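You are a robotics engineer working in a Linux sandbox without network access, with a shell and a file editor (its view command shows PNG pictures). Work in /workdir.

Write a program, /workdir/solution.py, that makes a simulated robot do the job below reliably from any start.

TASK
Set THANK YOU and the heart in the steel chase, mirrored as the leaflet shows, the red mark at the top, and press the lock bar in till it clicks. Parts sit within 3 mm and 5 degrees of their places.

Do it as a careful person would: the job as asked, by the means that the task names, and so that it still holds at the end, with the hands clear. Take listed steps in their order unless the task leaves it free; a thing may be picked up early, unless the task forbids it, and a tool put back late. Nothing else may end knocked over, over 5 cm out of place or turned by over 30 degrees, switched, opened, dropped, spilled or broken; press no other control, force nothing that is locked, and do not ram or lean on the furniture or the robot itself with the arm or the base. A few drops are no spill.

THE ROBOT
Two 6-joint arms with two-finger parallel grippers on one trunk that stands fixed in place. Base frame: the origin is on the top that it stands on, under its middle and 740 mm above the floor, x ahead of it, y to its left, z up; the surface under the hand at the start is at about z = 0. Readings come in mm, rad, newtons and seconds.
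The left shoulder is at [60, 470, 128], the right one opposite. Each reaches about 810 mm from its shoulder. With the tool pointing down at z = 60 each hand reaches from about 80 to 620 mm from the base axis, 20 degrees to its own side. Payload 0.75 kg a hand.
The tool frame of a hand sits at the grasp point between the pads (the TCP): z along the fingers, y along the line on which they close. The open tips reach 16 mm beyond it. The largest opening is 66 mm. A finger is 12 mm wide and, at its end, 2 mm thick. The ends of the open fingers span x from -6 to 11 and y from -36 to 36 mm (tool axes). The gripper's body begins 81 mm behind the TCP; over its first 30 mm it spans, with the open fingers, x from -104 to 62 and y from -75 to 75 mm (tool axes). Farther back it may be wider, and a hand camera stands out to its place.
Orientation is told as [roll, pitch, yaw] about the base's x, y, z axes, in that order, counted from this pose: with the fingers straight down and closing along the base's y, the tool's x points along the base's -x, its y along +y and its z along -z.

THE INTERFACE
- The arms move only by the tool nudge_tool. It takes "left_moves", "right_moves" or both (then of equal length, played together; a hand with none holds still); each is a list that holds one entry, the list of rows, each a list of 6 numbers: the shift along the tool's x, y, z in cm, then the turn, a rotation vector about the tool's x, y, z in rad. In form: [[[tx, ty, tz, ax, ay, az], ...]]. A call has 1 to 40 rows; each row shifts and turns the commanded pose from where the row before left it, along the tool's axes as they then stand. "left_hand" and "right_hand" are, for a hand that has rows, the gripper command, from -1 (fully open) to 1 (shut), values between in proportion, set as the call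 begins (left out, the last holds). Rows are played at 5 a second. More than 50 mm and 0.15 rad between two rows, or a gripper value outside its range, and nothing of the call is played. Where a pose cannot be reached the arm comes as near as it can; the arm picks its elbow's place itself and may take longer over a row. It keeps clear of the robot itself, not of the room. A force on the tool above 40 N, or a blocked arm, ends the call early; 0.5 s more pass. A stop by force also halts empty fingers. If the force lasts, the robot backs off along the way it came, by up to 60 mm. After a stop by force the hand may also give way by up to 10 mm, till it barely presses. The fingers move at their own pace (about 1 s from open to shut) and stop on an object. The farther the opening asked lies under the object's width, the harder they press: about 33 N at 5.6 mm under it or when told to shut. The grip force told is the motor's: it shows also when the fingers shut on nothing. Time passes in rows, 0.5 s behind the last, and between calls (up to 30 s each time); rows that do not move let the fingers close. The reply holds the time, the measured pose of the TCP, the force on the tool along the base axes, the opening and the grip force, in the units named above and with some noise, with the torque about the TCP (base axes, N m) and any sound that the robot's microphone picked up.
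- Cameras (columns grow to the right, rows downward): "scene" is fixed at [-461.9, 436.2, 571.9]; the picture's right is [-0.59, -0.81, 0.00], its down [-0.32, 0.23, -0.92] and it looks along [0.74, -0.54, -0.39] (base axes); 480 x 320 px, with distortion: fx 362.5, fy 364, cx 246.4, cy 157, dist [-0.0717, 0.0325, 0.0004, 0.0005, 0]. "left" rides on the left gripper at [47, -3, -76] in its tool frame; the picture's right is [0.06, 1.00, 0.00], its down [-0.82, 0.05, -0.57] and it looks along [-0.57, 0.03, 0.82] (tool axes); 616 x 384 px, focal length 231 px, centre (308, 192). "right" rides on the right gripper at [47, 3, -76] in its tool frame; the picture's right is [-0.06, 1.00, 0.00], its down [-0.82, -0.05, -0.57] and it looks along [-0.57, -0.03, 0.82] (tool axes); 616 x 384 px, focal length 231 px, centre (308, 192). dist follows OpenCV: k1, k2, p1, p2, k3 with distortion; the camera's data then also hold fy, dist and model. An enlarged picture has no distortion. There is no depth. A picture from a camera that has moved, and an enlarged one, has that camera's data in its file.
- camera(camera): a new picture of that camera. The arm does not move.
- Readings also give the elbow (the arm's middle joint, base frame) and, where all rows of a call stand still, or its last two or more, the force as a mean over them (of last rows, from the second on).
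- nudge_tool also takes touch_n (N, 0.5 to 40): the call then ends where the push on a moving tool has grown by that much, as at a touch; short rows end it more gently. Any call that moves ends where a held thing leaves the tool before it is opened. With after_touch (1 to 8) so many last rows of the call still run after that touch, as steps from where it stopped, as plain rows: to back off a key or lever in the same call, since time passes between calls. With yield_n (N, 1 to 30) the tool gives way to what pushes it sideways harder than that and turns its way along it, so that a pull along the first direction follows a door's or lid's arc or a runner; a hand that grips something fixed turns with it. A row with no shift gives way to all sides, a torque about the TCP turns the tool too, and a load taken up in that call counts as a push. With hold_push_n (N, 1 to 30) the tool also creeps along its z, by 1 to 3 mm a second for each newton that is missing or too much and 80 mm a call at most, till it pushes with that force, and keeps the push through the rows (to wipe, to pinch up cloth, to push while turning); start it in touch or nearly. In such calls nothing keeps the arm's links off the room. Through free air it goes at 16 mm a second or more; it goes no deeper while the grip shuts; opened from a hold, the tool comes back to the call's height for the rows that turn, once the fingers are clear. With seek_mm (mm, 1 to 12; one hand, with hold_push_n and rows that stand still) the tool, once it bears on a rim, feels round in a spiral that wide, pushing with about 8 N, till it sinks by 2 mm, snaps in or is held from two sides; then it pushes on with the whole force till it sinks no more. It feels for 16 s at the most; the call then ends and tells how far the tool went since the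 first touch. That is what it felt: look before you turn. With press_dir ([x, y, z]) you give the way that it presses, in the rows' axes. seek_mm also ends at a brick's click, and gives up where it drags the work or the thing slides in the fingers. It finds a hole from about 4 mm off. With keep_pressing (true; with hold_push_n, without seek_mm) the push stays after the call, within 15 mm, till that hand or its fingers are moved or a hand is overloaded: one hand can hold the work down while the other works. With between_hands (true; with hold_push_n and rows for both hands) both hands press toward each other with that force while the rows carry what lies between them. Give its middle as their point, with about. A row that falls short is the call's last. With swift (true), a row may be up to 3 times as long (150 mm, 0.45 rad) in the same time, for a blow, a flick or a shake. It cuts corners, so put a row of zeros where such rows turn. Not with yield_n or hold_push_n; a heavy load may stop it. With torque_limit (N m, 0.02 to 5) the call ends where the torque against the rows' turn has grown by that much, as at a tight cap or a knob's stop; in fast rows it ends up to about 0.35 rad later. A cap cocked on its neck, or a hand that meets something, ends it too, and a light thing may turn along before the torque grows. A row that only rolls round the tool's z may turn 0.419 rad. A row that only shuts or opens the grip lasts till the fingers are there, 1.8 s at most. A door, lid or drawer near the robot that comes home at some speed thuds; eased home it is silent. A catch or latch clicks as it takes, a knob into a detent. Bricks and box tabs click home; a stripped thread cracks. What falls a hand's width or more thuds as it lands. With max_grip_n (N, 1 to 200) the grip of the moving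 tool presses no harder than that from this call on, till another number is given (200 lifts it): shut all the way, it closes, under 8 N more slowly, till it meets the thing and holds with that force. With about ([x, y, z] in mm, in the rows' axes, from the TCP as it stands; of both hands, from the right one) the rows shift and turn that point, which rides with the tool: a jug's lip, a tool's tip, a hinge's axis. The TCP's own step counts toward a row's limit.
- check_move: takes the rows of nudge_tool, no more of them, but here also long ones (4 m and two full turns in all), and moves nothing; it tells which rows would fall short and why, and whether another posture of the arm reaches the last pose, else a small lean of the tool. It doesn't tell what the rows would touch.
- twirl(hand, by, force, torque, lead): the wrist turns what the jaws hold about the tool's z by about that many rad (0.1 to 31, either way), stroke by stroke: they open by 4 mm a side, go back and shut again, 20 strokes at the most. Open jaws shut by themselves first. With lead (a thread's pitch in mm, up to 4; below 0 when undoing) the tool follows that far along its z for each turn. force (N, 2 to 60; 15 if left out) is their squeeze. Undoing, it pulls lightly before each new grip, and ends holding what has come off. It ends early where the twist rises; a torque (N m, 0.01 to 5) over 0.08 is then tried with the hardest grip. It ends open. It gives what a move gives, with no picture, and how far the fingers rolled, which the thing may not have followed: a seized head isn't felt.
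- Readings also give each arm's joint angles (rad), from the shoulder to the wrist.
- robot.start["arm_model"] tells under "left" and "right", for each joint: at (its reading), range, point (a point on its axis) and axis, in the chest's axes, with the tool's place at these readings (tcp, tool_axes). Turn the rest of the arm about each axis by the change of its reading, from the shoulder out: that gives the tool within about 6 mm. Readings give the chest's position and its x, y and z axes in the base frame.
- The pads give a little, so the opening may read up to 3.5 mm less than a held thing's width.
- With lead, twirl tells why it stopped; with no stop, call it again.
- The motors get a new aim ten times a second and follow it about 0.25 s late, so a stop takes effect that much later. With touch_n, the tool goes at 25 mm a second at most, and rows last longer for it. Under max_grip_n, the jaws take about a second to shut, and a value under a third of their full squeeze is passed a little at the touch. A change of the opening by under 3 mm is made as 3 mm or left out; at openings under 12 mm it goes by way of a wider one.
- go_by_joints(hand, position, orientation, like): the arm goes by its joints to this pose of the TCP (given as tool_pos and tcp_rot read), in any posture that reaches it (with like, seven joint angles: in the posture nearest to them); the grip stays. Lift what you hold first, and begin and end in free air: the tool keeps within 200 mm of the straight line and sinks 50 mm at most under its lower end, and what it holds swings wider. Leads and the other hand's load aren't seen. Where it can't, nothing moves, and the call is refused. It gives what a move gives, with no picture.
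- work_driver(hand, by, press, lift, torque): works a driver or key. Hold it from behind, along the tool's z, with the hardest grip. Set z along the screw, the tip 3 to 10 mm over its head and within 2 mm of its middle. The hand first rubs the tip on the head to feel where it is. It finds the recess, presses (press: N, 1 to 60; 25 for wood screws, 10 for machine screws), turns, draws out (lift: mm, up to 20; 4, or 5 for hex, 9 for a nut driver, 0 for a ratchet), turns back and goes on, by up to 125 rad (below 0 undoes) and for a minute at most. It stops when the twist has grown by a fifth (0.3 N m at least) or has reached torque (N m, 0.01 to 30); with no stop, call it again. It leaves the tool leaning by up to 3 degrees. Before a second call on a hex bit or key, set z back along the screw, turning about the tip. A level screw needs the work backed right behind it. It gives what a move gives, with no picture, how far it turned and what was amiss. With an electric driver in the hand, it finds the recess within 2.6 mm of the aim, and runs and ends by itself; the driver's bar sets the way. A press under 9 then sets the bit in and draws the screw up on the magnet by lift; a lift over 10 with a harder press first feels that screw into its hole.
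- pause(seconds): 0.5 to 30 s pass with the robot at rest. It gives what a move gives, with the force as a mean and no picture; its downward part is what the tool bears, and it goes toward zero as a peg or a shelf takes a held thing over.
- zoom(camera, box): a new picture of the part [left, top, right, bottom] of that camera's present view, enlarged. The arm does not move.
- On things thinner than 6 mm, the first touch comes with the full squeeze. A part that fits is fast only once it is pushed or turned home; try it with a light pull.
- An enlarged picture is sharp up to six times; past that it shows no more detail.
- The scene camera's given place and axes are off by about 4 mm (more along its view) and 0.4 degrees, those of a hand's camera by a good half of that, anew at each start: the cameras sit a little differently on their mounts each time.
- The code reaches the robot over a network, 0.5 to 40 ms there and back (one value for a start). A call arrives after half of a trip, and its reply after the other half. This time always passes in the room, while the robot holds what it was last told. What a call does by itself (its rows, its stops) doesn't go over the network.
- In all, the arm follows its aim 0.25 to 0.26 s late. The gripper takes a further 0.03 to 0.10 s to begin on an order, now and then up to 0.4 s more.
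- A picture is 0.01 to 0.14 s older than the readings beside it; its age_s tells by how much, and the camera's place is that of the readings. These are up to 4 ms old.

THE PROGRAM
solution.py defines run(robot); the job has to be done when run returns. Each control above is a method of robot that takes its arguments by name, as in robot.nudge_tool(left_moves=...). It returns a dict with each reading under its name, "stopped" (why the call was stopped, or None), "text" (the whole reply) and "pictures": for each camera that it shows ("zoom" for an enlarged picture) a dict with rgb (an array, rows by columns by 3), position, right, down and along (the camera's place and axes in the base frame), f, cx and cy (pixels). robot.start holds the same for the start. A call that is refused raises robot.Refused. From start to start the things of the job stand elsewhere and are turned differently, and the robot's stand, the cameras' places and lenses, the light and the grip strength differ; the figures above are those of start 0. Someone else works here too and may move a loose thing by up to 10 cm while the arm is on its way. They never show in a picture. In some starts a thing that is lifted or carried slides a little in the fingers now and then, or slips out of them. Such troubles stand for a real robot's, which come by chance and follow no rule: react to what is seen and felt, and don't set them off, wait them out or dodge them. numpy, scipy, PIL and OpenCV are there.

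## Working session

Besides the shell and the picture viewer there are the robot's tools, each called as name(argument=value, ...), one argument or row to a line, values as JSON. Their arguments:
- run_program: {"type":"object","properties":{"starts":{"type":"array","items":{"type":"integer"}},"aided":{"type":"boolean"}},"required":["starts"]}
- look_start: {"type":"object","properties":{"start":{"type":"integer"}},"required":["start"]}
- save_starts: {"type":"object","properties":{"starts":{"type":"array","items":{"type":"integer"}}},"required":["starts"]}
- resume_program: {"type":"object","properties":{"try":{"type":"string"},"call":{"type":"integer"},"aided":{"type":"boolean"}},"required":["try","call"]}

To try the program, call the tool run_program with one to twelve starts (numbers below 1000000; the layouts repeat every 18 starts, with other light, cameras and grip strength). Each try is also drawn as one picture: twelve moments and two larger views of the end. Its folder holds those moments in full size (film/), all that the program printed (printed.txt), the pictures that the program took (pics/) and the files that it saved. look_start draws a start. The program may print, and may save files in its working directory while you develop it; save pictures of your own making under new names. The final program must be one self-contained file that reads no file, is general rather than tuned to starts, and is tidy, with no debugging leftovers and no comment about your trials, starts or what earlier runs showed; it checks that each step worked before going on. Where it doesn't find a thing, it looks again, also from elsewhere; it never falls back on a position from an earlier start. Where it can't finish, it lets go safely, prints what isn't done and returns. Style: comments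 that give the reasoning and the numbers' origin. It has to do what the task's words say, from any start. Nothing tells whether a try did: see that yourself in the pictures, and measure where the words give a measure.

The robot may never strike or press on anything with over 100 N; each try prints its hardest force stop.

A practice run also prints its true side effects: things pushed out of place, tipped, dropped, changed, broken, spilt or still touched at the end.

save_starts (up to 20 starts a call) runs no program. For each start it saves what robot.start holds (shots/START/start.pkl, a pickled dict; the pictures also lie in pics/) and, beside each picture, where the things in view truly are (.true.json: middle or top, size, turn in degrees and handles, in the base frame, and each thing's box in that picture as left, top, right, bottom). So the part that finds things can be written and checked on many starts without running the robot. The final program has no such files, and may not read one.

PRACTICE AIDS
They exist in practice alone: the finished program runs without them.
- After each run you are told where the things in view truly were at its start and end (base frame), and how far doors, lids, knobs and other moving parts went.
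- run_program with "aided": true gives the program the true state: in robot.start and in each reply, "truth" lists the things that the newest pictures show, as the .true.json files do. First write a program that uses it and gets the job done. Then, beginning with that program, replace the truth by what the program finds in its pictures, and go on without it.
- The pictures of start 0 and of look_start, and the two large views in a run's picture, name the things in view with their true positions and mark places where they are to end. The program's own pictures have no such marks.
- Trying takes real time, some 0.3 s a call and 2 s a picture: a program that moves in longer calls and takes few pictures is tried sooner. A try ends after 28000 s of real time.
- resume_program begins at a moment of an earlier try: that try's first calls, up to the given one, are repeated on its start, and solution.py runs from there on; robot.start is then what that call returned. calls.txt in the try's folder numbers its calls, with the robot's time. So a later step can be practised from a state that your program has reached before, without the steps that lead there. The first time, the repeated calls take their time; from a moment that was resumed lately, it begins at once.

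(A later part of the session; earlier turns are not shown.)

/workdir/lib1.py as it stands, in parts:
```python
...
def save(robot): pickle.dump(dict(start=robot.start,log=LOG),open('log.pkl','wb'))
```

run_program(
  starts=[100,101,102,103,104,105,106,107,108,109,110,111],
)

```text
start 100: the program ran to its end; ended at 1493 s after 491 calls; force stops 0; side effects: none; picture: runs/024_start100/film.png
truly, at the start (base frame, mm): letter t block middle [294.0, 238.0, 21.0], turned -119.0 degrees; letter h block middle [462.0, 14.0, 21.0], turned -31.0 degrees; letter a block middle [259.0, -215.0, 21.0], turned 37.0 degrees; letter n block middle [426.0, 111.0, 21.0], turned 67.0 degrees; letter k block middle [164.0, -45.0, 16.0], turned 119.0 degrees; letter y block middle [319.0, 297.0, 21.0], turned -144.0 degrees; letter o block middle [270.0, 176.0, 21.0], turned 10.0 degrees; letter u block middle [322.0, -285.0, 21.0], turned -46.0 degrees; spacer bar middle [436.0, 217.0, 16.0], turned 167.0 degrees; lock bar middle [445.0, -206.0, 16.0], turned -177.0 degrees; steel chase middle [285.0, 0.0, 18.0], turned -90.0 degrees; wood type board middle [360.0, 0.0, 5.0], turned -90.0 degrees; wood type leaflet middle [637.0, 0.0, 133.0], turned -90.0 degrees
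truly, at the end (base frame, mm): letter t block middle [319.0, -47.0, 27.0], turned -90.0 degrees; letter h block middle [319.0, -27.0, 27.0], turned -90.0 degrees; letter a block middle [319.0, -3.0, 27.0], turned -90.0 degrees; letter n block middle [319.0, 21.0, 27.0], turned -90.0 degrees; letter k block middle [319.0, 43.0, 27.0], turned -90.0 degrees; letter y block middle [269.0, -45.0, 27.0], turned -90.0 degrees; letter o block middle [269.0, -21.0, 27.0], turned 90.0 degrees; letter u block middle [268.0, 4.0, 27.0], turned -91.0 degrees; heart block middle [260.0, 42.0, 36.0], turned -179.0 degrees; spacer bar middle [294.0, -1.0, 22.0], turned 90.0 degrees; lock bar middle [445.0, -206.0, 16.0], turned -177.0 degrees; squishy toy middle [300.0, -741.0, 186.0]; coin dish middle [450.0, -760.0, 167.0], turned 0.0 degrees; steel chase middle [285.0, -1.0, 18.0], turned -90.0 degrees
Stopped (Unfinished): not found: heart
Not done: the heart isn't seen at its place; the lock bar isn't seen at its place; the lock bar hasn't clicked.

start 101: the program ran to its end; ended at 872 s after 346 calls; force stops 0; side effects: none; picture: runs/024_start101/film.png
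truly, at the start (base frame, mm): letter t block middle [196.0, 279.0, 21.0], turned 165.0 degrees; letter h block middle [448.0, -32.0, 21.0], turned 160.0 degrees; letter a block middle [95.0, 27.0, 12.0], turned 90.0 degrees; letter n block middle [429.0, 137.0, 21.0], turned -96.0 degrees; letter k block middle [186.0, -43.0, 21.0], turned -14.0 degrees; letter y block middle [143.0, 180.0, 12.0], turned 129.0 degrees; letter o block middle [285.0, 168.0, 21.0], turned 94.0 degrees; letter u block middle [195.0, -309.0, 21.0], turned -151.0 degrees; heart block middle [260.0, -235.0, 21.0], turned 157.0 degrees; spacer bar middle [372.0, 210.0, 16.0], turned 149.0 degrees; lock bar middle [478.0, -134.0, 16.0], turned -105.0 degrees; steel chase middle [285.0, 50.0, 18.0], turned -90.0 degrees; wood type board middle [360.0, 50.0, 5.0], turned -90.0 degrees; wood type leaflet middle [637.0, 50.0, 133.0], turned -90.0 degrees
truly, at the end (base frame, mm): letter t block middle [319.0, 2.0, 27.0], turned -90.0 degrees; letter h block middle [319.0, 23.0, 27.0], turned -90.0 degrees; letter a block middle [319.0, 47.0, 27.0], turned -90.0 degrees; letter n block middle [319.0, 71.0, 27.0], turned 90.0 degrees; letter k block middle [319.0, 93.0, 27.0], turned -90.0 degrees; letter y block middle [269.0, 5.0, 27.0], turned -90.0 degrees; letter o block middle [269.0, 29.0, 27.0], turned 90.0 degrees; letter u block middle [269.0, 51.0, 27.0], turned -90.0 degrees; heart block middle [269.0, 82.0, 27.0], turned -90.0 degrees; spacer bar middle [294.0, 49.0, 22.0], turned 90.0 degrees; lock bar middle [244.0, 49.0, 34.0], turned -90.0 degrees; coin dish middle [450.0, -710.0, 167.0], turned 0.0 degrees; steel chase middle [286.0, 49.0, 18.0], turned -90.0 degrees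; wood type board middle [360.0, 50.0, 5.0], turned -90.0 degrees
The type is set and the lock bar has clicked.

start 102: the program ran to its end; ended at 893 s after 342 calls; force stops 0; side effects: none; picture: runs/024_start102/film.png
truly, at the start (base frame, mm): letter t block middle [269.0, 186.0, 21.0], turned 74.0 degrees; letter h block middle [425.0, 148.0, 21.0], turned 122.0 degrees; letter a block middle [159.0, 102.0, 15.0], turned 41.0 degrees; letter n block middle [411.0, -41.0, 21.0], turned 115.0 degrees; letter k block middle [200.0, -188.0, 21.0], turned 148.0 degrees; letter y block middle [135.0, 223.0, 12.0], turned 51.0 degrees; letter o block middle [171.0, 298.0, 18.0], turned -46.0 degrees; letter u block middle [316.0, -341.0, 21.0], turned -169.0 degrees; heart block middle [167.0, -20.0, 18.0], turned -126.0 degrees; spacer bar middle [476.0, 77.0, 16.0], turned 97.0 degrees; lock bar middle [429.0, -185.0, 16.0], turned -25.0 degrees; steel chase middle [285.0, 0.0, 18.0], turned -90.0 degrees; wood type board middle [360.0, 0.0, 5.0], turned -90.0 degrees; wood type leaflet middle [637.0, 0.0, 133.0], turned -90.0 degrees
truly, at the end (base frame, mm): letter t block middle [320.0, -47.0, 27.0], turned -90.0 degrees; letter h block middle [320.0, -27.0, 27.0], turned -90.0 degrees; letter a block middle [320.0, -3.0, 27.0], turned -90.0 degrees; letter n block middle [320.0, 21.0, 27.0], turned 90.0 degrees; letter k block middle [320.0, 43.0, 27.0], turned -90.0 degrees; letter y block middle [270.0, -45.0, 27.0], turned -90.0 degrees; letter o block middle [270.0, -21.0, 27.0], turned 90.0 degrees; letter u block middle [270.0, 1.0, 27.0], turned -90.0 degrees; heart block middle [270.0, 33.0, 27.0], turned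 -90.0 degrees; spacer bar middle [295.0, 0.0, 22.0], turned 90.0 degrees; lock bar middle [244.0, -1.0, 34.0], turned 90.0 degrees; squishy toy middle [300.0, -741.0, 186.0]; coin dish middle [450.0, -760.0, 167.0], turned 0.0 degrees; steel chase middle [286.0, -1.0, 18.0], turned -90.0 degrees
The type is set and the lock bar has clicked.

start 103: the program ran to its end; ended at 916 s after 363 calls; force stops 0; side effects: none; picture: runs/024_start103/film.png
truly, at the start (base frame, mm): letter t block middle [196.0, 168.0, 21.0], turned -77.0 degrees; letter h block middle [451.0, -182.0, 21.0], turned 162.0 degrees; letter a block middle [147.0, -64.0, 12.0], turned -151.0 degrees; letter n block middle [435.0, -42.0, 21.0], turned 164.0 degrees; letter k block middle [93.0, -124.0, 12.0], turned -135.0 degrees; letter y block middle [281.0, 168.0, 21.0], turned 101.0 degrees; letter o block middle [115.0, 65.0, 12.0], turned -174.0 degrees; letter u block middle [161.0, -201.0, 16.0], turned -113.0 degrees; heart block middle [229.0, -338.0, 21.0], turned 76.0 degrees; spacer bar middle [471.0, 26.0, 16.0], turned -17.0 degrees; lock bar middle [322.0, -124.0, 16.0], turned -14.0 degrees; steel chase middle [285.0, 0.0, 18.0], turned -90.0 degrees; wood type board middle [360.0, 0.0, 5.0], turned -90.0 degrees; wood type leaflet middle [637.0, 0.0, 133.0], turned -90.0 degrees
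truly, at the end (base frame, mm): letter t block middle [319.0, -47.0, 27.0], turned -90.0 degrees; letter h block middle [319.0, -26.0, 27.0], turned -90.0 degrees; letter a block middle [319.0, -3.0, 27.0], turned -90.0 degrees; letter n block middle [319.0, 21.0, 27.0], turned -90.0 degrees; letter k block middle [319.0, 44.0, 27.0], turned -90.0 degrees; letter y block middle [269.0, -44.0, 27.0], turned -90.0 degrees; letter o block middle [269.0, -20.0, 27.0], turned -90.0 degrees; letter u block middle [269.0, 2.0, 27.0], turned -90.0 degrees; heart block middle [269.0, 34.0, 27.0], turned -90.0 degrees; spacer bar middle [294.0, -1.0, 22.0], turned -90.0 degrees; lock bar middle [244.0, 0.0, 34.0], turned 90.0 degrees; squishy toy middle [300.0, -741.0, 186.0]; coin dish middle [450.0, -760.0, 167.0], turned 0.0 degrees; steel chase middle [285.0, 0.0, 18.0], turned -90.0 degrees
The type is set and the lock bar has clicked.

start 104: the program ran to its end; ended at 875 s after 351 calls; force stops 0; side effects: none; picture: runs/024_start104/film.png
truly, at the start (base frame, mm): letter t block middle [127.0, -1.0, 12.0], turned 147.0 degrees; letter h block middle [463.0, -211.0, 21.0], turned 104.0 degrees; letter a block middle [234.0, -180.0, 21.0], turned -78.0 degrees; letter n block middle [459.0, 151.0, 21.0], turned 135.0 degrees; letter k block middle [181.0, 76.0, 21.0], turned 5.0 degrees; letter y block middle [189.0, 262.0, 21.0], turned 20.0 degrees; letter o block middle [164.0, -63.0, 17.0], turned 48.0 degrees; letter u block middle [88.0, -58.0, 12.0], turned -151.0 degrees; heart block middle [283.0, -261.0, 21.0], turned 6.0 degrees; spacer bar middle [376.0, 89.0, 16.0], turned 136.0 degrees; lock bar middle [401.0,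 -134.0, 16.0], turned -50.0 degrees; steel chase middle [285.0, -50.0, 18.0], turned -90.0 degrees; wood type board middle [360.0, -50.0, 5.0], turned -90.0 degrees; wood type leaflet middle [637.0, -50.0, 133.0], turned -90.0 degrees; squishy toy middle [300.0, -791.0, 186.0]; coin dish middle [450.0, -810.0, 167.0], turned 0.0 degrees
truly, at the end (base frame, mm): letter t block middle [319.0, -97.0, 27.0], turned -90.0 degrees; letter h block middle [319.0, -76.0, 27.0], turned -90.0 degrees; letter a block middle [319.0, -53.0, 27.0], turned -90.0 degrees; letter n block middle [319.0, -29.0, 27.0], turned 90.0 degrees; letter k block middle [319.0, -6.0, 27.0], turned -90.0 degrees; letter y block middle [269.0, -94.0, 27.0], turned -90.0 degrees; letter o block middle [269.0, -70.0, 27.0], turned -90.0 degrees; letter u block middle [269.0, -48.0, 27.0], turned -90.0 degrees; heart block middle [269.0, -17.0, 27.0], turned -90.0 degrees; spacer bar middle [294.0, -51.0, 22.0], turned 90.0 degrees; lock bar middle [244.0, -50.0, 34.0], turned 90.0 degrees; squishy toy middle [300.0, -791.0, 186.0]; steel chase middle [285.0, -50.0, 18.0], turned -90.0 degrees; wood type board middle [360.0, -50.0, 5.0], turned -90.0 degrees; coin dish middle [450.0, -810.0, 167.0], turned 0.0 degrees
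The type is set and the lock bar has clicked.

start 105: the program ran to its end; ended at 1093 s after 438 calls; force stops 0; side effects: none; picture: runs/024_start105/film.png
truly, at the start (base frame, mm): letter t block middle [123.0, -73.0, 12.0], turned -123.0 degrees; letter h block middle [468.0, -33.0, 21.0], turned -52.0 degrees; letter a block middle [264.0, -350.0, 21.0], turned 107.0 degrees; letter n block middle [458.0, 100.0, 21.0], turned -73.0 degrees; letter k block middle [23.0, -223.0, 12.0], turned -24.0 degrees; letter y block middle [249.0, 240.0, 21.0], turned 82.0 degrees; letter o block middle [274.0, 138.0, 21.0], turned 42.0 degrees; letter u block middle [290.0, -224.0, 21.0], turned -104.0 degrees; heart block middle [228.0, -157.0, 21.0], turned -5.0 degrees; spacer bar middle [373.0, 79.0, 16.0], turned 150.0 degrees; lock bar middle [440.0, -172.0, 16.0], turned 112.0 degrees; steel chase middle [285.0, -50.0, 18.0], turned -90.0 degrees; wood type board middle [360.0, -50.0, 5.0], turned -90.0 degrees
truly, at the end (base frame, mm): letter t block middle [319.0, -97.0, 27.0], turned -90.0 degrees; letter h block middle [319.0, -76.0, 27.0], turned -90.0 degrees; letter a block middle [319.0, -53.0, 27.0], turned -90.0 degrees; letter n block middle [319.0, -29.0, 27.0], turned -90.0 degrees; letter k block middle [319.0, -7.0, 27.0], turned -90.0 degrees; letter y block middle [269.0, -94.0, 27.0], turned -90.0 degrees; letter o block middle [269.0, -70.0, 27.0], turned -90.0 degrees; letter u block middle [269.0, -48.0, 27.0], turned -90.0 degrees; heart block middle [269.0, -17.0, 27.0], turned -90.0 degrees; spacer bar middle [294.0, -51.0, 22.0], turned 90.0 degrees; lock bar middle [244.0, -50.0, 34.0], turned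 90.0 degrees; squishy toy middle [300.0, -791.0, 186.0]; steel chase middle [286.0, -51.0, 18.0], turned -90.0 degrees; wood type board middle [360.0, -50.0, 5.0], turned -90.0 degrees; coin dish middle [450.0, -810.0, 167.0], turned 0.0 degrees
The type is set and the lock bar has clicked.

start 106: the program ran to its end; ended at 852 s after 346 calls; force stops 0; side effects: none; picture: runs/024_start106/film.png
truly, at the start (base frame, mm): letter t block middle [183.0, 252.0, 21.0], turned 88.0 degrees; letter h block middle [445.0, -193.0, 21.0], turned 112.0 degrees; letter a block middle [173.0, -34.0, 19.0], turned -132.0 degrees; letter n block middle [492.0, -7.0, 21.0], turned -21.0 degrees; letter k block middle [190.0, 76.0, 21.0], turned 31.0 degrees; letter y block middle [186.0, 163.0, 21.0], turned 94.0 degrees; letter o block middle [295.0, 298.0, 21.0], turned 108.0 degrees; heart block middle [171.0, -113.0, 19.0], turned -140.0 degrees; spacer bar middle [435.0, 95.0, 16.0], turned 124.0 degrees; lock bar middle [430.0, -151.0, 16.0], turned -178.0 degrees; steel chase middle [285.0, 0.0, 18.0], turned -90.0 degrees; wood type board middle [360.0, 0.0, 5.0], turned -90.0 degrees; wood type leaflet middle [637.0, 0.0, 133.0], turned -90.0 degrees
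truly, at the end (base frame, mm): letter t block middle [319.0, -47.0, 27.0], turned -90.0 degrees; letter h block middle [319.0, -26.0, 27.0], turned -90.0 degrees; letter a block middle [319.0, -2.0, 27.0], turned -90.0 degrees; letter n block middle [320.0, 22.0, 27.0], turned -90.0 degrees; letter k block middle [320.0, 44.0, 27.0], turned -90.0 degrees; letter y block middle [269.0, -44.0, 27.0], turned -90.0 degrees; letter o block middle [269.0, -20.0, 27.0], turned 90.0 degrees; letter u block middle [269.0, 2.0, 27.0], turned -90.0 degrees; heart block middle [270.0, 34.0, 27.0], turned -90.0 degrees; spacer bar middle [294.0, 0.0, 22.0], turned 90.0 degrees; lock bar middle [244.0, 0.0, 34.0], turned -90.0 degrees; squishy toy middle [300.0, -741.0, 186.0]; coin dish middle [450.0, -760.0, 167.0], turned 0.0 degrees; steel chase middle [286.0, 0.0, 18.0], turned -90.0 degrees
The type is set and the lock bar has clicked.

start 107: the program ran to its end; ended at 908 s after 355 calls; force stops 0; side effects: none; picture: runs/024_start107/film.png
truly, at the start (base frame, mm): letter t block middle [302.0, 277.0, 21.0], turned 113.0 degrees; letter h block middle [396.0, -84.0, 21.0], turned 34.0 degrees; letter a block middle [182.0, -15.0, 21.0], turned -102.0 degrees; letter n block middle [400.0, 79.0, 21.0], turned -14.0 degrees; letter k block middle [233.0, -354.0, 21.0], turned -97.0 degrees; letter y block middle [168.0, 252.0, 17.0], turned -91.0 degrees; letter o block middle [240.0, 311.0, 21.0], turned -94.0 degrees; letter u block middle [243.0, -130.0, 21.0], turned -137.0 degrees; heart block middle [232.0, -287.0, 21.0], turned 178.0 degrees; spacer bar middle [350.0, 165.0, 16.0], turned 93.0 degrees; lock bar middle [483.0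, -202.0, 16.0], turned -93.0 degrees; steel chase middle [285.0, 0.0, 18.0], turned -90.0 degrees; wood type board middle [360.0, 0.0, 5.0], turned -90.0 degrees; wood type leaflet middle [637.0, 0.0, 133.0], turned -90.0 degrees
truly, at the end (base frame, mm): letter t block middle [320.0, -48.0, 27.0], turned -90.0 degrees; letter h block middle [320.0, -27.0, 27.0], turned -90.0 degrees; letter a block middle [320.0, -4.0, 27.0], turned -90.0 degrees; letter n block middle [320.0, 21.0, 27.0], turned 90.0 degrees; letter k block middle [319.0, 43.0, 27.0], turned -90.0 degrees; letter y block middle [270.0, -45.0, 27.0], turned -90.0 degrees; letter o block middle [270.0, -22.0, 27.0], turned -90.0 degrees; letter u block middle [270.0, 0.0, 27.0], turned -90.0 degrees; heart block middle [270.0, 33.0, 27.0], turned -90.0 degrees; spacer bar middle [295.0, -1.0, 22.0], turned 90.0 degrees; lock bar middle [244.0, -2.0, 34.0], turned -90.0 degrees; squishy toy middle [300.0, -741.0, 186.0]; coin dish middle [450.0, -760.0, 167.0], turned 0.0 degrees
The type is set and the lock bar has clicked.

start 108: the program ran to its end; ended at 938 s after 358 calls; force stops 0; side effects: none; picture: runs/024_start108/film.png
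truly, at the start (base frame, mm): letter t block middle [228.0, 280.0, 21.0], turned -17.0 degrees; letter h block middle [325.0, -214.0, 21.0], turned 38.0 degrees; letter a block middle [320.0, -376.0, 21.0], turned -26.0 degrees; letter n block middle [489.0, 164.0, 21.0], turned -165.0 degrees; letter k block middle [277.0, -178.0, 21.0], turned -9.0 degrees; letter y block middle [218.0, 104.0, 21.0], turned -93.0 degrees; letter o block middle [269.0, 127.0, 21.0], turned 78.0 degrees; letter u block middle [227.0, -275.0, 21.0], turned -4.0 degrees; heart block middle [118.0, 35.0, 12.0], turned 108.0 degrees; spacer bar middle [449.0, 52.0, 16.0], turned -45.0 degrees; lock bar middle [422.0, -225.0, 16.0], turned 16.0 degrees; steel chase middle [285.0, 0.0, 18.0], turned -90.0 degrees; wood type board middle [360.0, 0.0, 5.0], turned -90.0 degrees; wood type leaflet middle [637.0, 0.0, 133.0], turned -90.0 degrees
truly, at the end (base frame, mm): letter t block middle [319.0, -47.0, 27.0], turned -90.0 degrees; letter h block middle [319.0, -26.0, 27.0], turned -90.0 degrees; letter a block middle [319.0, -3.0, 27.0], turned -90.0 degrees; letter n block middle [319.0, 21.0, 27.0], turned 90.0 degrees; letter k block middle [319.0, 43.0, 27.0], turned -90.0 degrees; letter y block middle [269.0, -44.0, 27.0], turned -90.0 degrees; letter o block middle [269.0, -20.0, 27.0], turned -90.0 degrees; letter u block middle [269.0, 2.0, 27.0], turned -90.0 degrees; heart block middle [269.0, 33.0, 27.0], turned -90.0 degrees; spacer bar middle [294.0, 0.0, 22.0], turned -90.0 degrees; lock bar middle [244.0, 0.0, 34.0], turned -90.0 degrees; squishy toy middle [300.0, -741.0, 186.0]; coin dish middle [450.0, -760.0, 167.0], turned 0.0 degrees
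The type is set and the lock bar has clicked.

start 109: the program ran to its end; ended at 838 s after 343 calls; force stops 0; side effects: none; picture: runs/024_start109/film.png
truly, at the start (base frame, mm): letter t block middle [168.0, 209.0, 17.0], turned 90.0 degrees; letter h block middle [389.0, 187.0, 21.0], turned 160.0 degrees; letter a block middle [228.0, -368.0, 21.0], turned -166.0 degrees; letter n block middle [305.0, 104.0, 21.0], turned 132.0 degrees; letter k block middle [183.0, -139.0, 21.0], turned 55.0 degrees; letter o block middle [184.0, 82.0, 21.0], turned 6.0 degrees; letter u block middle [266.0, -173.0, 21.0], turned 8.0 degrees; heart block middle [188.0, -224.0, 21.0], turned -116.0 degrees; spacer bar middle [471.0, 87.0, 16.0], turned -88.0 degrees; lock bar middle [427.0, -127.0, 16.0], turned 60.0 degrees; steel chase middle [285.0, 0.0, 18.0], turned -90.0 degrees; wood type board middle [360.0, 0.0, 5.0], turned -90.0 degrees; wood type leaflet middle [637.0, 0.0, 133.0], turned -90.0 degrees; squishy toy middle [300.0, -741.0, 186.0]
truly, at the end (base frame, mm): letter t block middle [319.0, -47.0, 27.0], turned -90.0 degrees; letter h block middle [319.0, -27.0, 27.0], turned -90.0 degrees; letter a block middle [319.0, -3.0, 27.0], turned -90.0 degrees; letter n block middle [319.0, 21.0, 27.0], turned 90.0 degrees; letter k block middle [319.0, 43.0, 27.0], turned -90.0 degrees; letter y block middle [269.0, -44.0, 27.0], turned -90.0 degrees; letter o block middle [269.0, -21.0, 27.0], turned -90.0 degrees; letter u block middle [269.0, 2.0, 27.0], turned -90.0 degrees; heart block middle [269.0, 34.0, 27.0], turned -90.0 degrees; spacer bar middle [294.0, -1.0, 22.0], turned -90.0 degrees; lock bar middle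 [244.0, -1.0, 34.0], turned 90.0 degrees; squishy toy middle [300.0, -741.0, 186.0]; coin dish middle [450.0, -760.0, 167.0], turned 0.0 degrees; steel chase middle [285.0, -1.0, 18.0], turned -90.0 degrees
The type is set and the lock bar has clicked.

start 110: the program ran to its end; ended at 1056 s after 407 calls; force stops 0; side effects: none; picture: runs/024_start110/film.png
truly, at the start (base frame, mm): letter t block middle [291.0, 369.0, 21.0], turned -3.0 degrees; letter h block middle [451.0, -162.0, 21.0], turned -121.0 degrees; letter a block middle [221.0, -293.0, 21.0], turned 135.0 degrees; letter n block middle [318.0, 266.0, 21.0], turned 16.0 degrees; letter k block middle [150.0, -236.0, 11.0], turned -119.0 degrees; letter y block middle [188.0, 279.0, 21.0], turned 54.0 degrees; letter o block middle [260.0, 310.0, 21.0], turned -150.0 degrees; letter u block middle [148.0, 61.0, 12.0], turned 17.0 degrees; heart block middle [86.0, -64.0, 12.0], turned 73.0 degrees; spacer bar middle [425.0, 269.0, 16.0], turned 88.0 degrees; lock bar middle [316.0, -163.0, 16.0], turned 125.0 degrees; wood type board middle [360.0, 50.0, 5.0], turned -90.0 degrees; steel chase middle [285.0, 50.0, 18.0], turned -90.0 degrees; wood type leaflet middle [637.0, 50.0, 133.0], turned -90.0 degrees
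truly, at the end (base frame, mm): letter t block middle [320.0, 2.0, 27.0], turned -90.0 degrees; letter h block middle [320.0, 23.0, 27.0], turned -90.0 degrees; letter a block middle [320.0, 46.0, 27.0], turned -90.0 degrees; letter n block middle [320.0, 70.0, 27.0], turned 90.0 degrees; letter k block middle [320.0, 92.0, 27.0], turned -90.0 degrees; letter y block middle [270.0, 5.0, 27.0], turned -90.0 degrees; letter o block middle [270.0, 28.0, 27.0], turned -90.0 degrees; letter u block middle [270.0, 50.0, 27.0], turned -90.0 degrees; heart block middle [270.0, 82.0, 27.0], turned -90.0 degrees; spacer bar middle [295.0, 48.0, 22.0], turned -90.0 degrees; lock bar middle [244.0, 49.0, 34.0], turned -90.0 degrees; squishy toy middle [300.0, -691.0, 186.0]; coin dish middle [450.0, -710.0, 167.0], turned 0.0 degrees; steel chase middle [286.0, 49.0, 18.0], turned -90.0 degrees; wood type board middle [360.0, 50.0, 5.0], turned -90.0 degrees
The type is set and the lock bar has clicked.

start 111: the program ran to its end; ended at 1111 s after 435 calls; force stops 0; side effects: none; picture: runs/024_start111/film.png
truly, at the start (base frame, mm): letter t block middle [154.0, 220.0, 10.0], turned 45.0 degrees; letter h block middle [493.0, -2.0, 21.0], turned -174.0 degrees; letter a block middle [185.0, -332.0, 21.0], turned 88.0 degrees; letter n block middle [455.0, 55.0, 21.0], turned 156.0 degrees; letter k block middle [137.0, 142.0, 12.0], turned 120.0 degrees; letter y block middle [284.0, 232.0, 21.0], turned 91.0 degrees; letter o block middle [191.0, 88.0, 21.0], turned 172.0 degrees; letter u block middle [103.0, 14.0, 12.0], turned 93.0 degrees; heart block middle [118.0, -229.0, 12.0], turned 159.0 degrees; spacer bar middle [414.0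, 215.0, 16.0], turned -179.0 degrees; lock bar middle [495.0, -161.0, 16.0], turned 127.0 degrees; steel chase middle [285.0, 0.0, 18.0], turned -90.0 degrees; wood type board middle [360.0, 0.0, 5.0], turned -90.0 degrees; wood type leaflet middle [637.0, 0.0, 133.0], turned -90.0 degrees
truly, at the end (base frame, mm): letter t block middle [319.0, -47.0, 27.0], turned -90.0 degrees; letter h block middle [319.0, -26.0, 27.0], turned -90.0 degrees; letter a block middle [319.0, -3.0, 27.0], turned -90.0 degrees; letter n block middle [319.0, 21.0, 27.0], turned 90.0 degrees; letter k block middle [319.0, 43.0, 27.0], turned -90.0 degrees; letter y block middle [269.0, -44.0, 27.0], turned -90.0 degrees; letter o block middle [269.0, -20.0, 27.0], turned 90.0 degrees; letter u block middle [269.0, 2.0, 27.0], turned -90.0 degrees; heart block middle [269.0, 33.0, 27.0], turned -90.0 degrees; spacer bar middle [294.0, -1.0, 22.0], turned 90.0 degrees; lock bar middle [244.0, -1.0, 34.0], turned -90.0 degrees; squishy toy middle [300.0, -741.0, 186.0]; coin dish middle [450.0, -760.0, 167.0], turned 0.0 degrees; steel chase middle [285.0, -1.0, 18.0], turned -90.0 degrees
The type is set and the lock bar has clicked.
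```

```bash
cd /workdir && ls runs/024_start100 runs/024_start100/film | head -50 && wc -l runs/024_start100/calls.txt && ls runs/024_start100/pics | wc -l && cut -c1-220 runs/024_start100/calls.txt | sed -n 290,380p
```

```text
runs/024_start100:
calls.txt
film
film.png
pics
printed.txt
solution.py

runs/024_start100/film:
00_0s.png
01_41s.png
02_90s.png
03_128s.png
04_224s.png
05_326s.png
06_473s.png
07_660s.png
08_925s.png
09_1093s.png
10_1280s.png
11_1493s.png
491 runs/024_start100/calls.txt
302
290 728.0 s zoom
291 732.8 s nudge_tool
292 732.8 s zoom
293 737.9 s nudge_tool
294 738.0 s zoom
295 742.5 s nudge_tool
296 742.6 s zoom
297 747.8 s nudge_tool
298 747.9 s zoom
299 758.1 s nudge_tool
300 764.3 s nudge_tool
301 764.3 s zoom
302 769.1 s nudge_tool
303 769.2 s zoom
304 774.5 s nudge_tool
305 774.6 s zoom
306 779.7 s nudge_tool
307 779.7 s zoom
308 786.5 s nudge_tool
309 786.5 s zoom
310 790.8 s nudge_tool
311 790.8 s zoom
312 796.9 s nudge_tool
313 800.8 s nudge_tool
314 800.9 s zoom
315 805.1 s nudge_tool
316 805.2 s zoom
317 812.1 s nudge_tool
318 818.0 s nudge_tool
319 818.1 s zoom
320 824.4 s nudge_tool
321 830.3 s nudge_tool
322 830.4 s zoom
323 836.6 s nudge_tool
324 842.6 s nudge_tool
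325 842.6 s zoom
326 848.6 s nudge_tool
327 854.6 s nudge_tool
328 854.6 s zoom
329 861.4 s nudge_tool
330 865.3 s nudge_tool
331 865.3 s zoom
332 869.6 s nudge_tool
333 869.6 s zoom
334 873.7 s nudge_tool
335 877.6 s nudge_tool
336 877.7 s zoom
337 882.1 s nudge_tool
338 882.1 s zoom
339 886.2 s nudge_tool
340 890.2 s nudge_tool
341 890.2 s zoom
342 896.5 s nudge_tool
343 896.5 s zoom
344 902.8 s nudge_tool
345 906.8 s nudge_tool
346 906.8 s zoom
347 913.1 s nudge_tool
348 913.1 s zoom
349 925.1 s nudge_tool
350 925.1 s zoom
351 933.0 s nudge_tool
352 937.4 s nudge_tool
353 937.4 s zoom
354 945.0 s nudge_tool
355 945.1 s zoom
356 951.8 s nudge_tool
357 957.7 s nudge_tool
358 957.8 s zoom
359 964.1 s nudge_tool
360 964.1 s zoom
361 968.9 s nudge_tool
362 968.9 s zoom
363 976.5 s nudge_tool
364 984.2 s nudge_tool
365 984.3 s zoom
366 988.5 s nudge_tool
367 988.6 s zoom
368 997.0 s nudge_tool
369 1005.4 s nudge_tool
370 1005.4 s zoom
371 1014.3 s nudge_tool
372 1022.5 s nudge_tool
373 1022.5 s zoom
374 1031.2 s nudge_tool
375 1039.6 s nudge_tool
376 1039.7 s zoom
377 1045.8 s nudge_tool
378 1045.8 s zoom
379 1050.1 s nudge_tool
380 1050.1 s zoom
```

View /workdir/runs/024_start100/film.png

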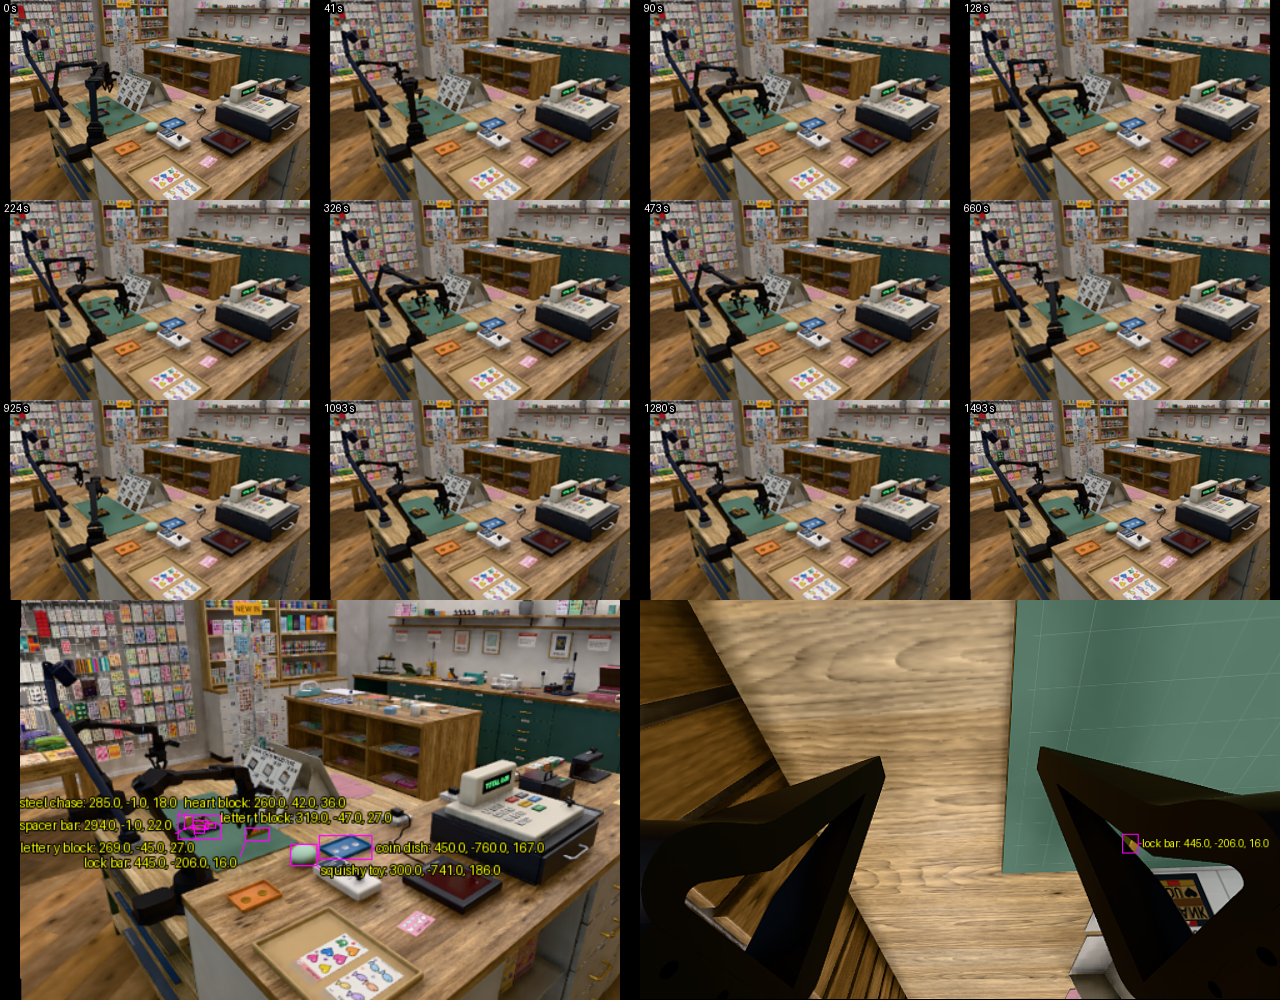

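View /workdir/runs/024_start111/film.png

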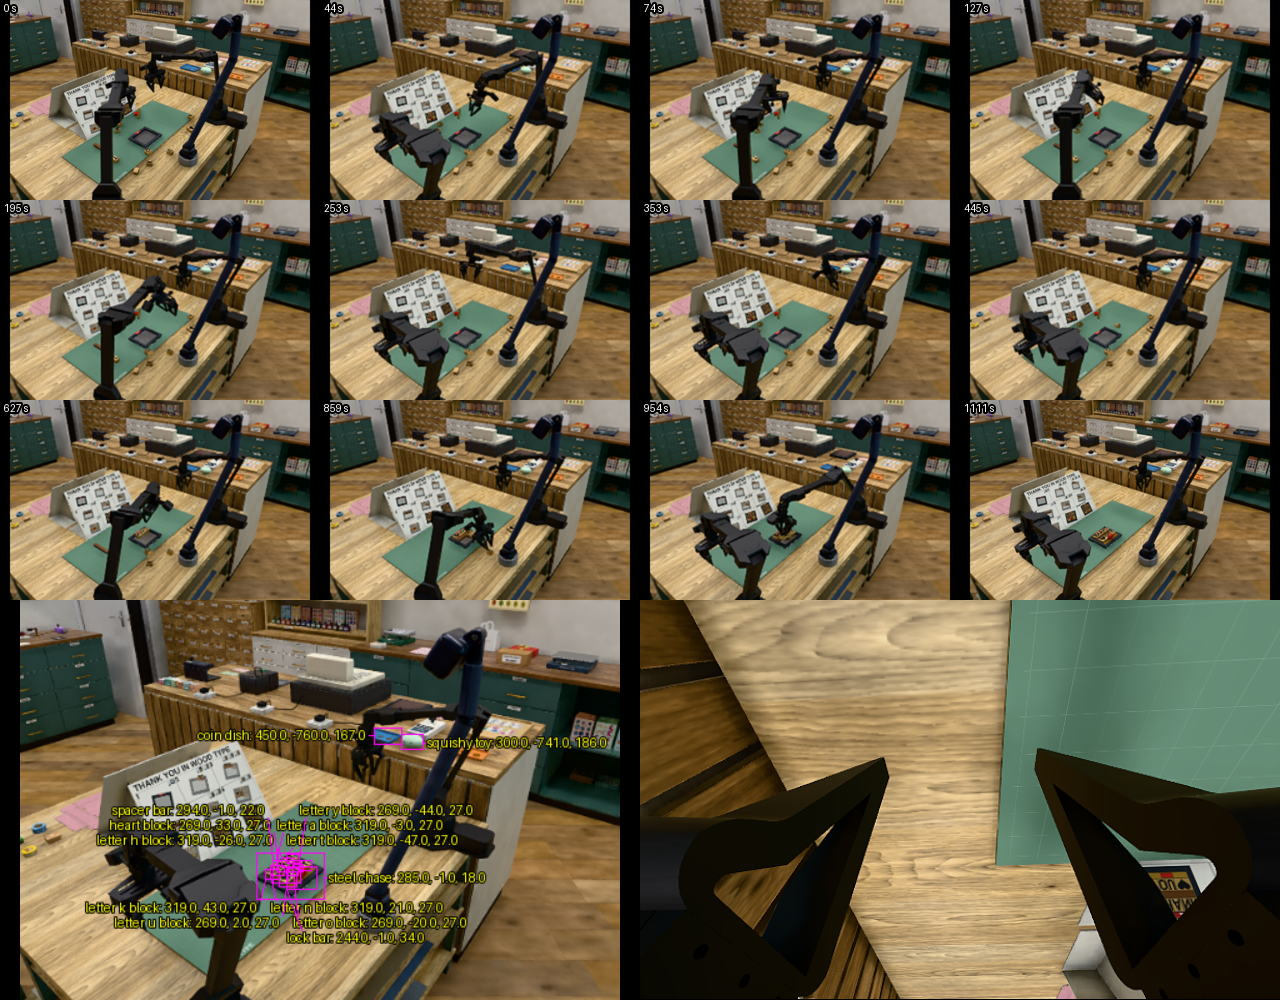

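```bash
cd /workdir && cut -c1-120 runs/024_start100/calls.txt | sed -n 225,292p | paste - - - ; ls runs/024_start100/pics | grep png | tr '\n' ' '; cat mk.sh; cat dev/hook.py; ls dev
```

```text
225 592.4 s nudge_tool	226 593.6 s nudge_tool	227 594.7 s nudge_tool
228 596.9 s nudge_tool	229 598.4 s nudge_tool	230 604.2 s nudge_tool
231 604.3 s camera	232 605.7 s nudge_tool	233 607.4 s nudge_tool
234 609.2 s nudge_tool	235 610.5 s nudge_tool	236 611.7 s nudge_tool
237 613.2 s nudge_tool	238 617.8 s nudge_tool	239 617.9 s zoom
240 626.1 s nudge_tool	241 632.0 s nudge_tool	242 632.1 s zoom
243 636.7 s nudge_tool	244 636.7 s camera	245 638.0 s nudge_tool
246 639.6 s nudge_tool	247 640.7 s nudge_tool	248 642.7 s nudge_tool
249 644.2 s nudge_tool	250 650.0 s nudge_tool	251 650.1 s camera
252 651.4 s nudge_tool	253 652.6 s nudge_tool	254 654.3 s nudge_tool
255 656.1 s nudge_tool	256 657.4 s nudge_tool	257 658.8 s nudge_tool
258 660.3 s nudge_tool	259 664.9 s nudge_tool	260 664.9 s zoom
261 674.5 s nudge_tool	262 674.6 s zoom	263 679.8 s nudge_tool
264 679.8 s camera	265 681.1 s nudge_tool	266 682.2 s nudge_tool
267 683.8 s nudge_tool	268 684.9 s nudge_tool	269 686.9 s nudge_tool
270 688.5 s nudge_tool	271 696.5 s nudge_tool	272 696.5 s camera
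273 697.8 s nudge_tool	274 699.0 s nudge_tool	275 700.1 s nudge_tool
276 701.5 s nudge_tool	277 703.0 s nudge_tool	278 705.0 s nudge_tool
279 706.3 s nudge_tool	280 708.1 s nudge_tool	281 709.4 s nudge_tool
282 710.8 s nudge_tool	283 712.9 s nudge_tool	284 715.5 s nudge_tool
285 716.3 s go_by_joints	286 717.9 s nudge_tool	287 722.1 s nudge_tool
288 722.1 s zoom	289 727.9 s nudge_tool	290 728.0 s zoom
291 732.8 s nudge_tool	292 732.8 s zoom	
000_left.png 000_right.png 000_scene.png 001_zoom.png 005_zoom.png 011_right.png 014_zoom.png 017_zoom.png 020_zoom.png 024_zoom.png 027_zoom.png 032_zoom.png 035_zoom.png 037_zoom.png 041_zoom.png 044_zoom.png 047_zoom.png 049_zoom.png 052_zoom.png 055_zoom.png 057_zoom.png 060_zoom.png 063_zoom.png 066_zoom.png 068_zoom.png 072_zoom.png 076_zoom.png 079_zoom.png 083_zoom.png 085_zoom.png 089_zoom.png 091_left.png 100_left.png 110_zoom.png 113_zoom.png 115_left.png 123_left.png 131_zoom.png 135_zoom.png 137_right.png 145_right.png 155_zoom.png 159_zoom.png 161_left.png 170_left.png 179_zoom.png 181_zoom.png 184_left.png 191_left.png 203_zoom.png 205_zoom.png 207_left.png 217_left.png 227_zoom.png 234_zoom.png 236_zoom.png 238_left.png 247_left.png 256_zoom.png 258_zoom.png 261_left.png 269_left.png 277_zoom.png 281_zoom.png 283_right.png 290_right.png 300_zoom.png 302_zoom.png 304_right.png 313_right.png 329_zoom.png 331_zoom.png 333_zoom.png 336_zoom.png 338_zoom.png 340_zoom.png 343_zoom.png 345_zoom.png 347_zoom.png 350_zoom.png 352_zoom.png 354_zoom.png 357_zoom.png 359_zoom.png 362_zoom.png 366_zoom.png 369_zoom.png 372_zoom.png 375_zoom.png 378_zoom.png 381_zoom.png 383_zoom.png 386_zoom.png 388_zoom.png 391_zoom.png 393_zoom.png 396_zoom.png 399_zoom.png 401_zoom.png 404_zoom.png 406_zoom.png 408_zoom.png 412_zoom.png 414_zoom.png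 417_zoom.png 420_zoom.png 424_zoom.png 426_zoom.png 428_zoom.png 431_zoom.png 434_zoom.png 438_zoom.png 440_zoom.png 443_zoom.png 445_zoom.png 448_zoom.png 452_zoom.png 455_zoom.png 458_zoom.png 461_zoom.png 463_zoom.png 467_zoom.png 469_zoom.png 472_zoom.png 474_zoom.png 477_zoom.png 479_zoom.png 482_zoom.png 486_zoom.png 488_zoom.png 490_zoom.png 493_zoom.png 496_zoom.png 498_zoom.png 500_zoom.png 504_zoom.png 506_zoom.png 509_zoom.png 511_zoom.png 514_zoom.png 517_zoom.png 520_zoom.png 524_zoom.png 527_zoom.png 529_zoom.png 532_zoom.png 534_zoom.png 537_zoom.png 539_zoom.png 542_zoom.png 544_zoom.png #!/bin/sh
cd /workdir; cat src/*.py dev/hook.py "$@" > solution.py; python3 -m pyflakes solution.py 2>/dev/null; python3 -c "import ast;ast.parse(open('solution.py').read())"


# ======== development hooks ========
import pickle, time, traceback
np.set_printoptions(suppress=True,linewidth=220,precision=1)
import builtins,re as _re
OUT=open('trace.txt','w')
def print(*a,**k):
    t=' '.join(str(x) for x in a);OUT.write(t+'\n');OUT.flush()
    if _re.search(r'BORE deeper [1-9]|RECOVER|SLID|MISSING|heard|stop|Stop|Not done|type is set|inspected|press|take None|close \S+ False|calls',t): builtins.print(t[:220])
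LOG=[];STATS=dict(calls=0,pics=0)
class Spy:
    def __init__(s,r): s._r=r;s.start=r.start;s.Refused=r.Refused;s.truth={t['name']:t for t in r.start.get('truth',[])};s.clock=0
    def __getattr__(s,n):
        f=getattr(s._r,n)
        def g(**k):
            r=f(**k);STATS['calls']+=1
            if n in('zoom','camera'):STATS['pics']+=1
            if STATS['pics']>360 or STATS['calls']>1300: raise SystemError('dev budget')
            s.clock=r.get('clock',s.clock)
            for t in r.get('truth',[]):s.truth[t['name']]=t
            ex=[l for l in r['text'].split('\n') if l and not l.startswith(('left_','right_','chest','clock','left joints','right joints'))]
            ex=[l for l in ex if not l.startswith("stops so far")]
            if ex and n not in('zoom','camera'):print('   [%d %s]'%(STATS['calls'],n),ex)
            s.last=r
            return r
        return g
_pic=Arm.picture
def picture(s,*a,**k):
    p=_pic(s,*a,**k);r=s.robot.last
    p.n=STATS['calls'];p.data=list(r['pictures'].values())[0]
    LOG.append(dict(kind='pic',n=p.n,h=s.side,data=p.data,q=p.motors,pose=p.pose.copy(),errors=s.errors.copy(),mount=s.given_mount,opening=s.opening,truth=dict(s.robot.truth)))
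    return p
Arm.picture=picture
def yaw(M): return np.degrees(np.arctan2(M[1,0],M[0,0]))
def tilt(M): return np.degrees(np.arccos(np.clip(M[2,2],-1,1)))
def ps(M): return '%s y%.1f t%.1f'%(M[:3,3],yaw(M),tilt(M))
U6=np.array([1,1,1,57.3,57.3,57.3])
_track=track;LAST={}
def track(pic,shape,prior,cov,others=()):
    f=_track(pic,shape,prior,cov,others);LAST['fit']=f;LAST['prior']=prior
    LOG.append(dict(kind='fit',n=getattr(pic,'n',0),name=shape.name,cam=pic.pose.copy(),prior=prior,cov=cov,pose=f.pose,score=f.score,others=[(a.name,b) for a,b in others]))
    return f
_upd=Calibration.update
def update(s,arm,pic,shape,*a):
    ok=_upd(s,arm,pic,shape,*a);f=LAST['fit']
    if not ok or f.score<0.7 or norm(gap(LAST['prior'],f.pose)[:3])>2: print(' #%d cal'%pic.n,arm.side,shape.name,ok,'%.2f/%d'%(f.score,f.seen),'innov',gap(LAST['prior'],f.pose)*U6,'' if s.first_chase is None else 'chase '+ps(s.chase))
    return ok
Calibration.update=update
def dump(): pickle.dump(LOG,open('log.pkl','wb'));print(STATS)
def trace(cls,name,show):
    f=getattr(cls,name)
    def g(s,*a,**k):
        r=f(s,*a,**k)
        try: show(s,r,*a,**k)
        except Exception: traceback.print_exc()
        return r
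    setattr(cls,name,g)
TN={p:('letter %s block'%p.name.lower() if len(p.name)==1 else {'heart':'heart block','spacer':'spacer bar'}.get(p.name,p.name)) for p in PARTS}
def tr(b,p):
    t=b.arms[0].robot.truth.get(TN[p]);return '' if not t else 'TRUE %s y%d t%d'%(t['centre'],t['yaw'],t['tilt'])
def N(): return '#%d'%STATS['calls']
def gs(g): return 'tip %s lean %.1f cl %s'%(apply(g,[TIP])[0],lean_of(g)/DEG,g[:3,1].round(2).tolist())
def mid(p,M): return '%s y%.1f t%.1f'%(apply(M,[p.middle])[0],yaw(M),tilt(M))
trace(Bench,'locate',lambda s,r:print(N(),'located',' '.join('%s%s t%d'%(p.name[:2],apply(m,[p.middle])[0].round().astype(int).tolist(),tilt(m)) for p,m in s.loose.items())))
trace(Bench,'inspect',lambda s,r,m:print(N(),'inspected',m,[p.name for p in s.missing]))
trace(Bench,'look_closely',lambda s,r,p,*a:print(N(),'close',p.name,r,p in s.loose and mid(p,s.loose[p]),tr(s,p)))
def show_plan(s,r,p,h,rest):
    t=('plan',p.name,'%.1f'%r.cost)+(() if r.arm is None else (r.arm.side,'final' if r.final else 'stage '+ps(r.goal),gs(r.grasp)))
    if t[3:5]!=LAST.get('plan',t[:0])[3:5] or t[1]!=LAST['plan'][1]: print(N(),*t)
    LAST['plan']=t
trace(Job,'plan',show_plan)
trace(Job,'take',lambda s,r,*a:print(N(),'take',s.held and (s.held.name,gs(s.grasp)),s.working.opening,'last fit %.2f'%LAST['fit'].score,gap(LAST['prior'],LAST['fit'].pose)*U6))
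trace(Job,'see_held',lambda s,r,a:print(N(),'held','%.2f/%d'%(LAST['fit'].score,LAST['fit'].seen),gs(s.grasp),'moved',gap(LAST['prior'],LAST['fit'].pose)*U6,'SLID' if r[1] else ''))
trace(Arm,'bear_down',lambda s,r,p,**k:(r>3.5 or s.aim[2,3]<p[2,3]-1) and print(N(),'BORE deeper %.1f left %.1f'%(p[2,3]-s.aim[2,3],r),s.read('wrist_force')))
trace(Job,'evict',lambda s,r,p:print(N(),'EVICT stop',p.name))
trace(Job,'recover',lambda s,r:print(N(),'RECOVER',s.held and s.held.name))
_merit=merit_of;MER={}
def merit_of(pic,part,fit,others=()):
    MER[part]=m=_merit(pic,part,fit,others);return m
def show_check(s,r):
    L=list(s.set.items());L=L if LOCK in s.set else [e for i,e in enumerate(L) if i==len(L)-1 or MER.get(e[0],0)<0.65 or abs(misfit(*e)[:2]).max()>1.8]
    print(N(),'check',len(s.set),' | '.join('%s %.2f %s'%(p.name,MER.get(p,0),(misfit(p,m)*U6)[[0,1,5] if p.ink else slice(6)]) for p,m in L),'MISSING '+str([p.name for p in s.missing]) if s.missing else '')
trace(Bench,'check',show_check)
trace(Arm,'press',lambda s,r,**k:print(N(),'press',k,s.pose[:3,3],s.read('wrist_force'),s.reply['stopped'],s.clicked))
_rel=Job.release
def release(s,arm,play):
    print(N(),'release',s.held.name,'miss',gap(arm.aim,arm.pose)*U6,'F',arm.read('wrist_force'));return _rel(s,arm,play)
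Job.release=release
VERB=[False]
def show_play(s,r,*a,**k):
    if VERB[0]: print('   ',N(),s.side[0],'aim',s.aim[:3,3],'miss',gap(s.aim,s.pose)*U6,'F',np.array(s.read('wrist_force')),'w',s.opening)
trace(Arm,'play',show_play)
def verbose(cls,name):
    f=getattr(cls,name)
    def g(*a,**k):
        VERB[0]=True
        try: return f(*a,**k)
        finally: VERB[0]=False
    setattr(cls,name,g)

verbose(Job,'set_in');verbose(Job,'push_spacer')
_run=run
def run(robot):
    robot=Spy(robot)
    try: _run(robot)
    except Exception: traceback.print_exc(file=__import__('sys').stdout)
    dump()
an_lag.py
base.py
exp1.py
exp2.py
exp3.py
exp4.py
fault1.py
fault2.py
fault3.py
fault4.py
hook.py
lieK.pkl
lie_top.pkl
show.py
stop190.py
t_a.py
t_bar.py
t_eval.py
t_hang.py
t_lie.py
t_lie2.py
t_lie3.py
t_lie4.py
t_like.py
t_plan.py
t_start.py
t_survey.py
```

```bash
cd /workdir && python - <<'E'
from PIL import Image, ImageDraw
names="300_zoom 302_zoom 304_right 313_right 329_zoom 331_zoom 333_zoom 336_zoom".split()
W=Image.new('RGB',(616*2,384*4))
for i,n in enumerate(names):
    im=Image.open(f'runs/024_start100/pics/{n}.png').convert('RGB').resize((616,384));ImageDraw.Draw(im).text((5,5),n,fill='yellow')
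    W.paste(im,(616*(i%2),384*(i//2)))
W.save('/tmp/m.png')
E
sed -n 262,292p runs/024_start100/calls.txt
```

```text
262 674.6 s zoom
263 679.8 s nudge_tool
264 679.8 s camera
265 681.1 s nudge_tool
266 682.2 s nudge_tool
267 683.8 s nudge_tool
268 684.9 s nudge_tool
269 686.9 s nudge_tool
270 688.5 s nudge_tool
271 696.5 s nudge_tool
272 696.5 s camera
273 697.8 s nudge_tool
274 699.0 s nudge_tool
275 700.1 s nudge_tool
276 701.5 s nudge_tool
277 703.0 s nudge_tool
278 705.0 s nudge_tool
279 706.3 s nudge_tool
280 708.1 s nudge_tool
281 709.4 s nudge_tool
282 710.8 s nudge_tool
283 712.9 s nudge_tool
284 715.5 s nudge_tool
285 716.3 s go_by_joints
286 717.9 s nudge_tool
287 722.1 s nudge_tool
288 722.1 s zoom
289 727.9 s nudge_tool
290 728.0 s zoom
291 732.8 s nudge_tool
292 732.8 s zoom
```

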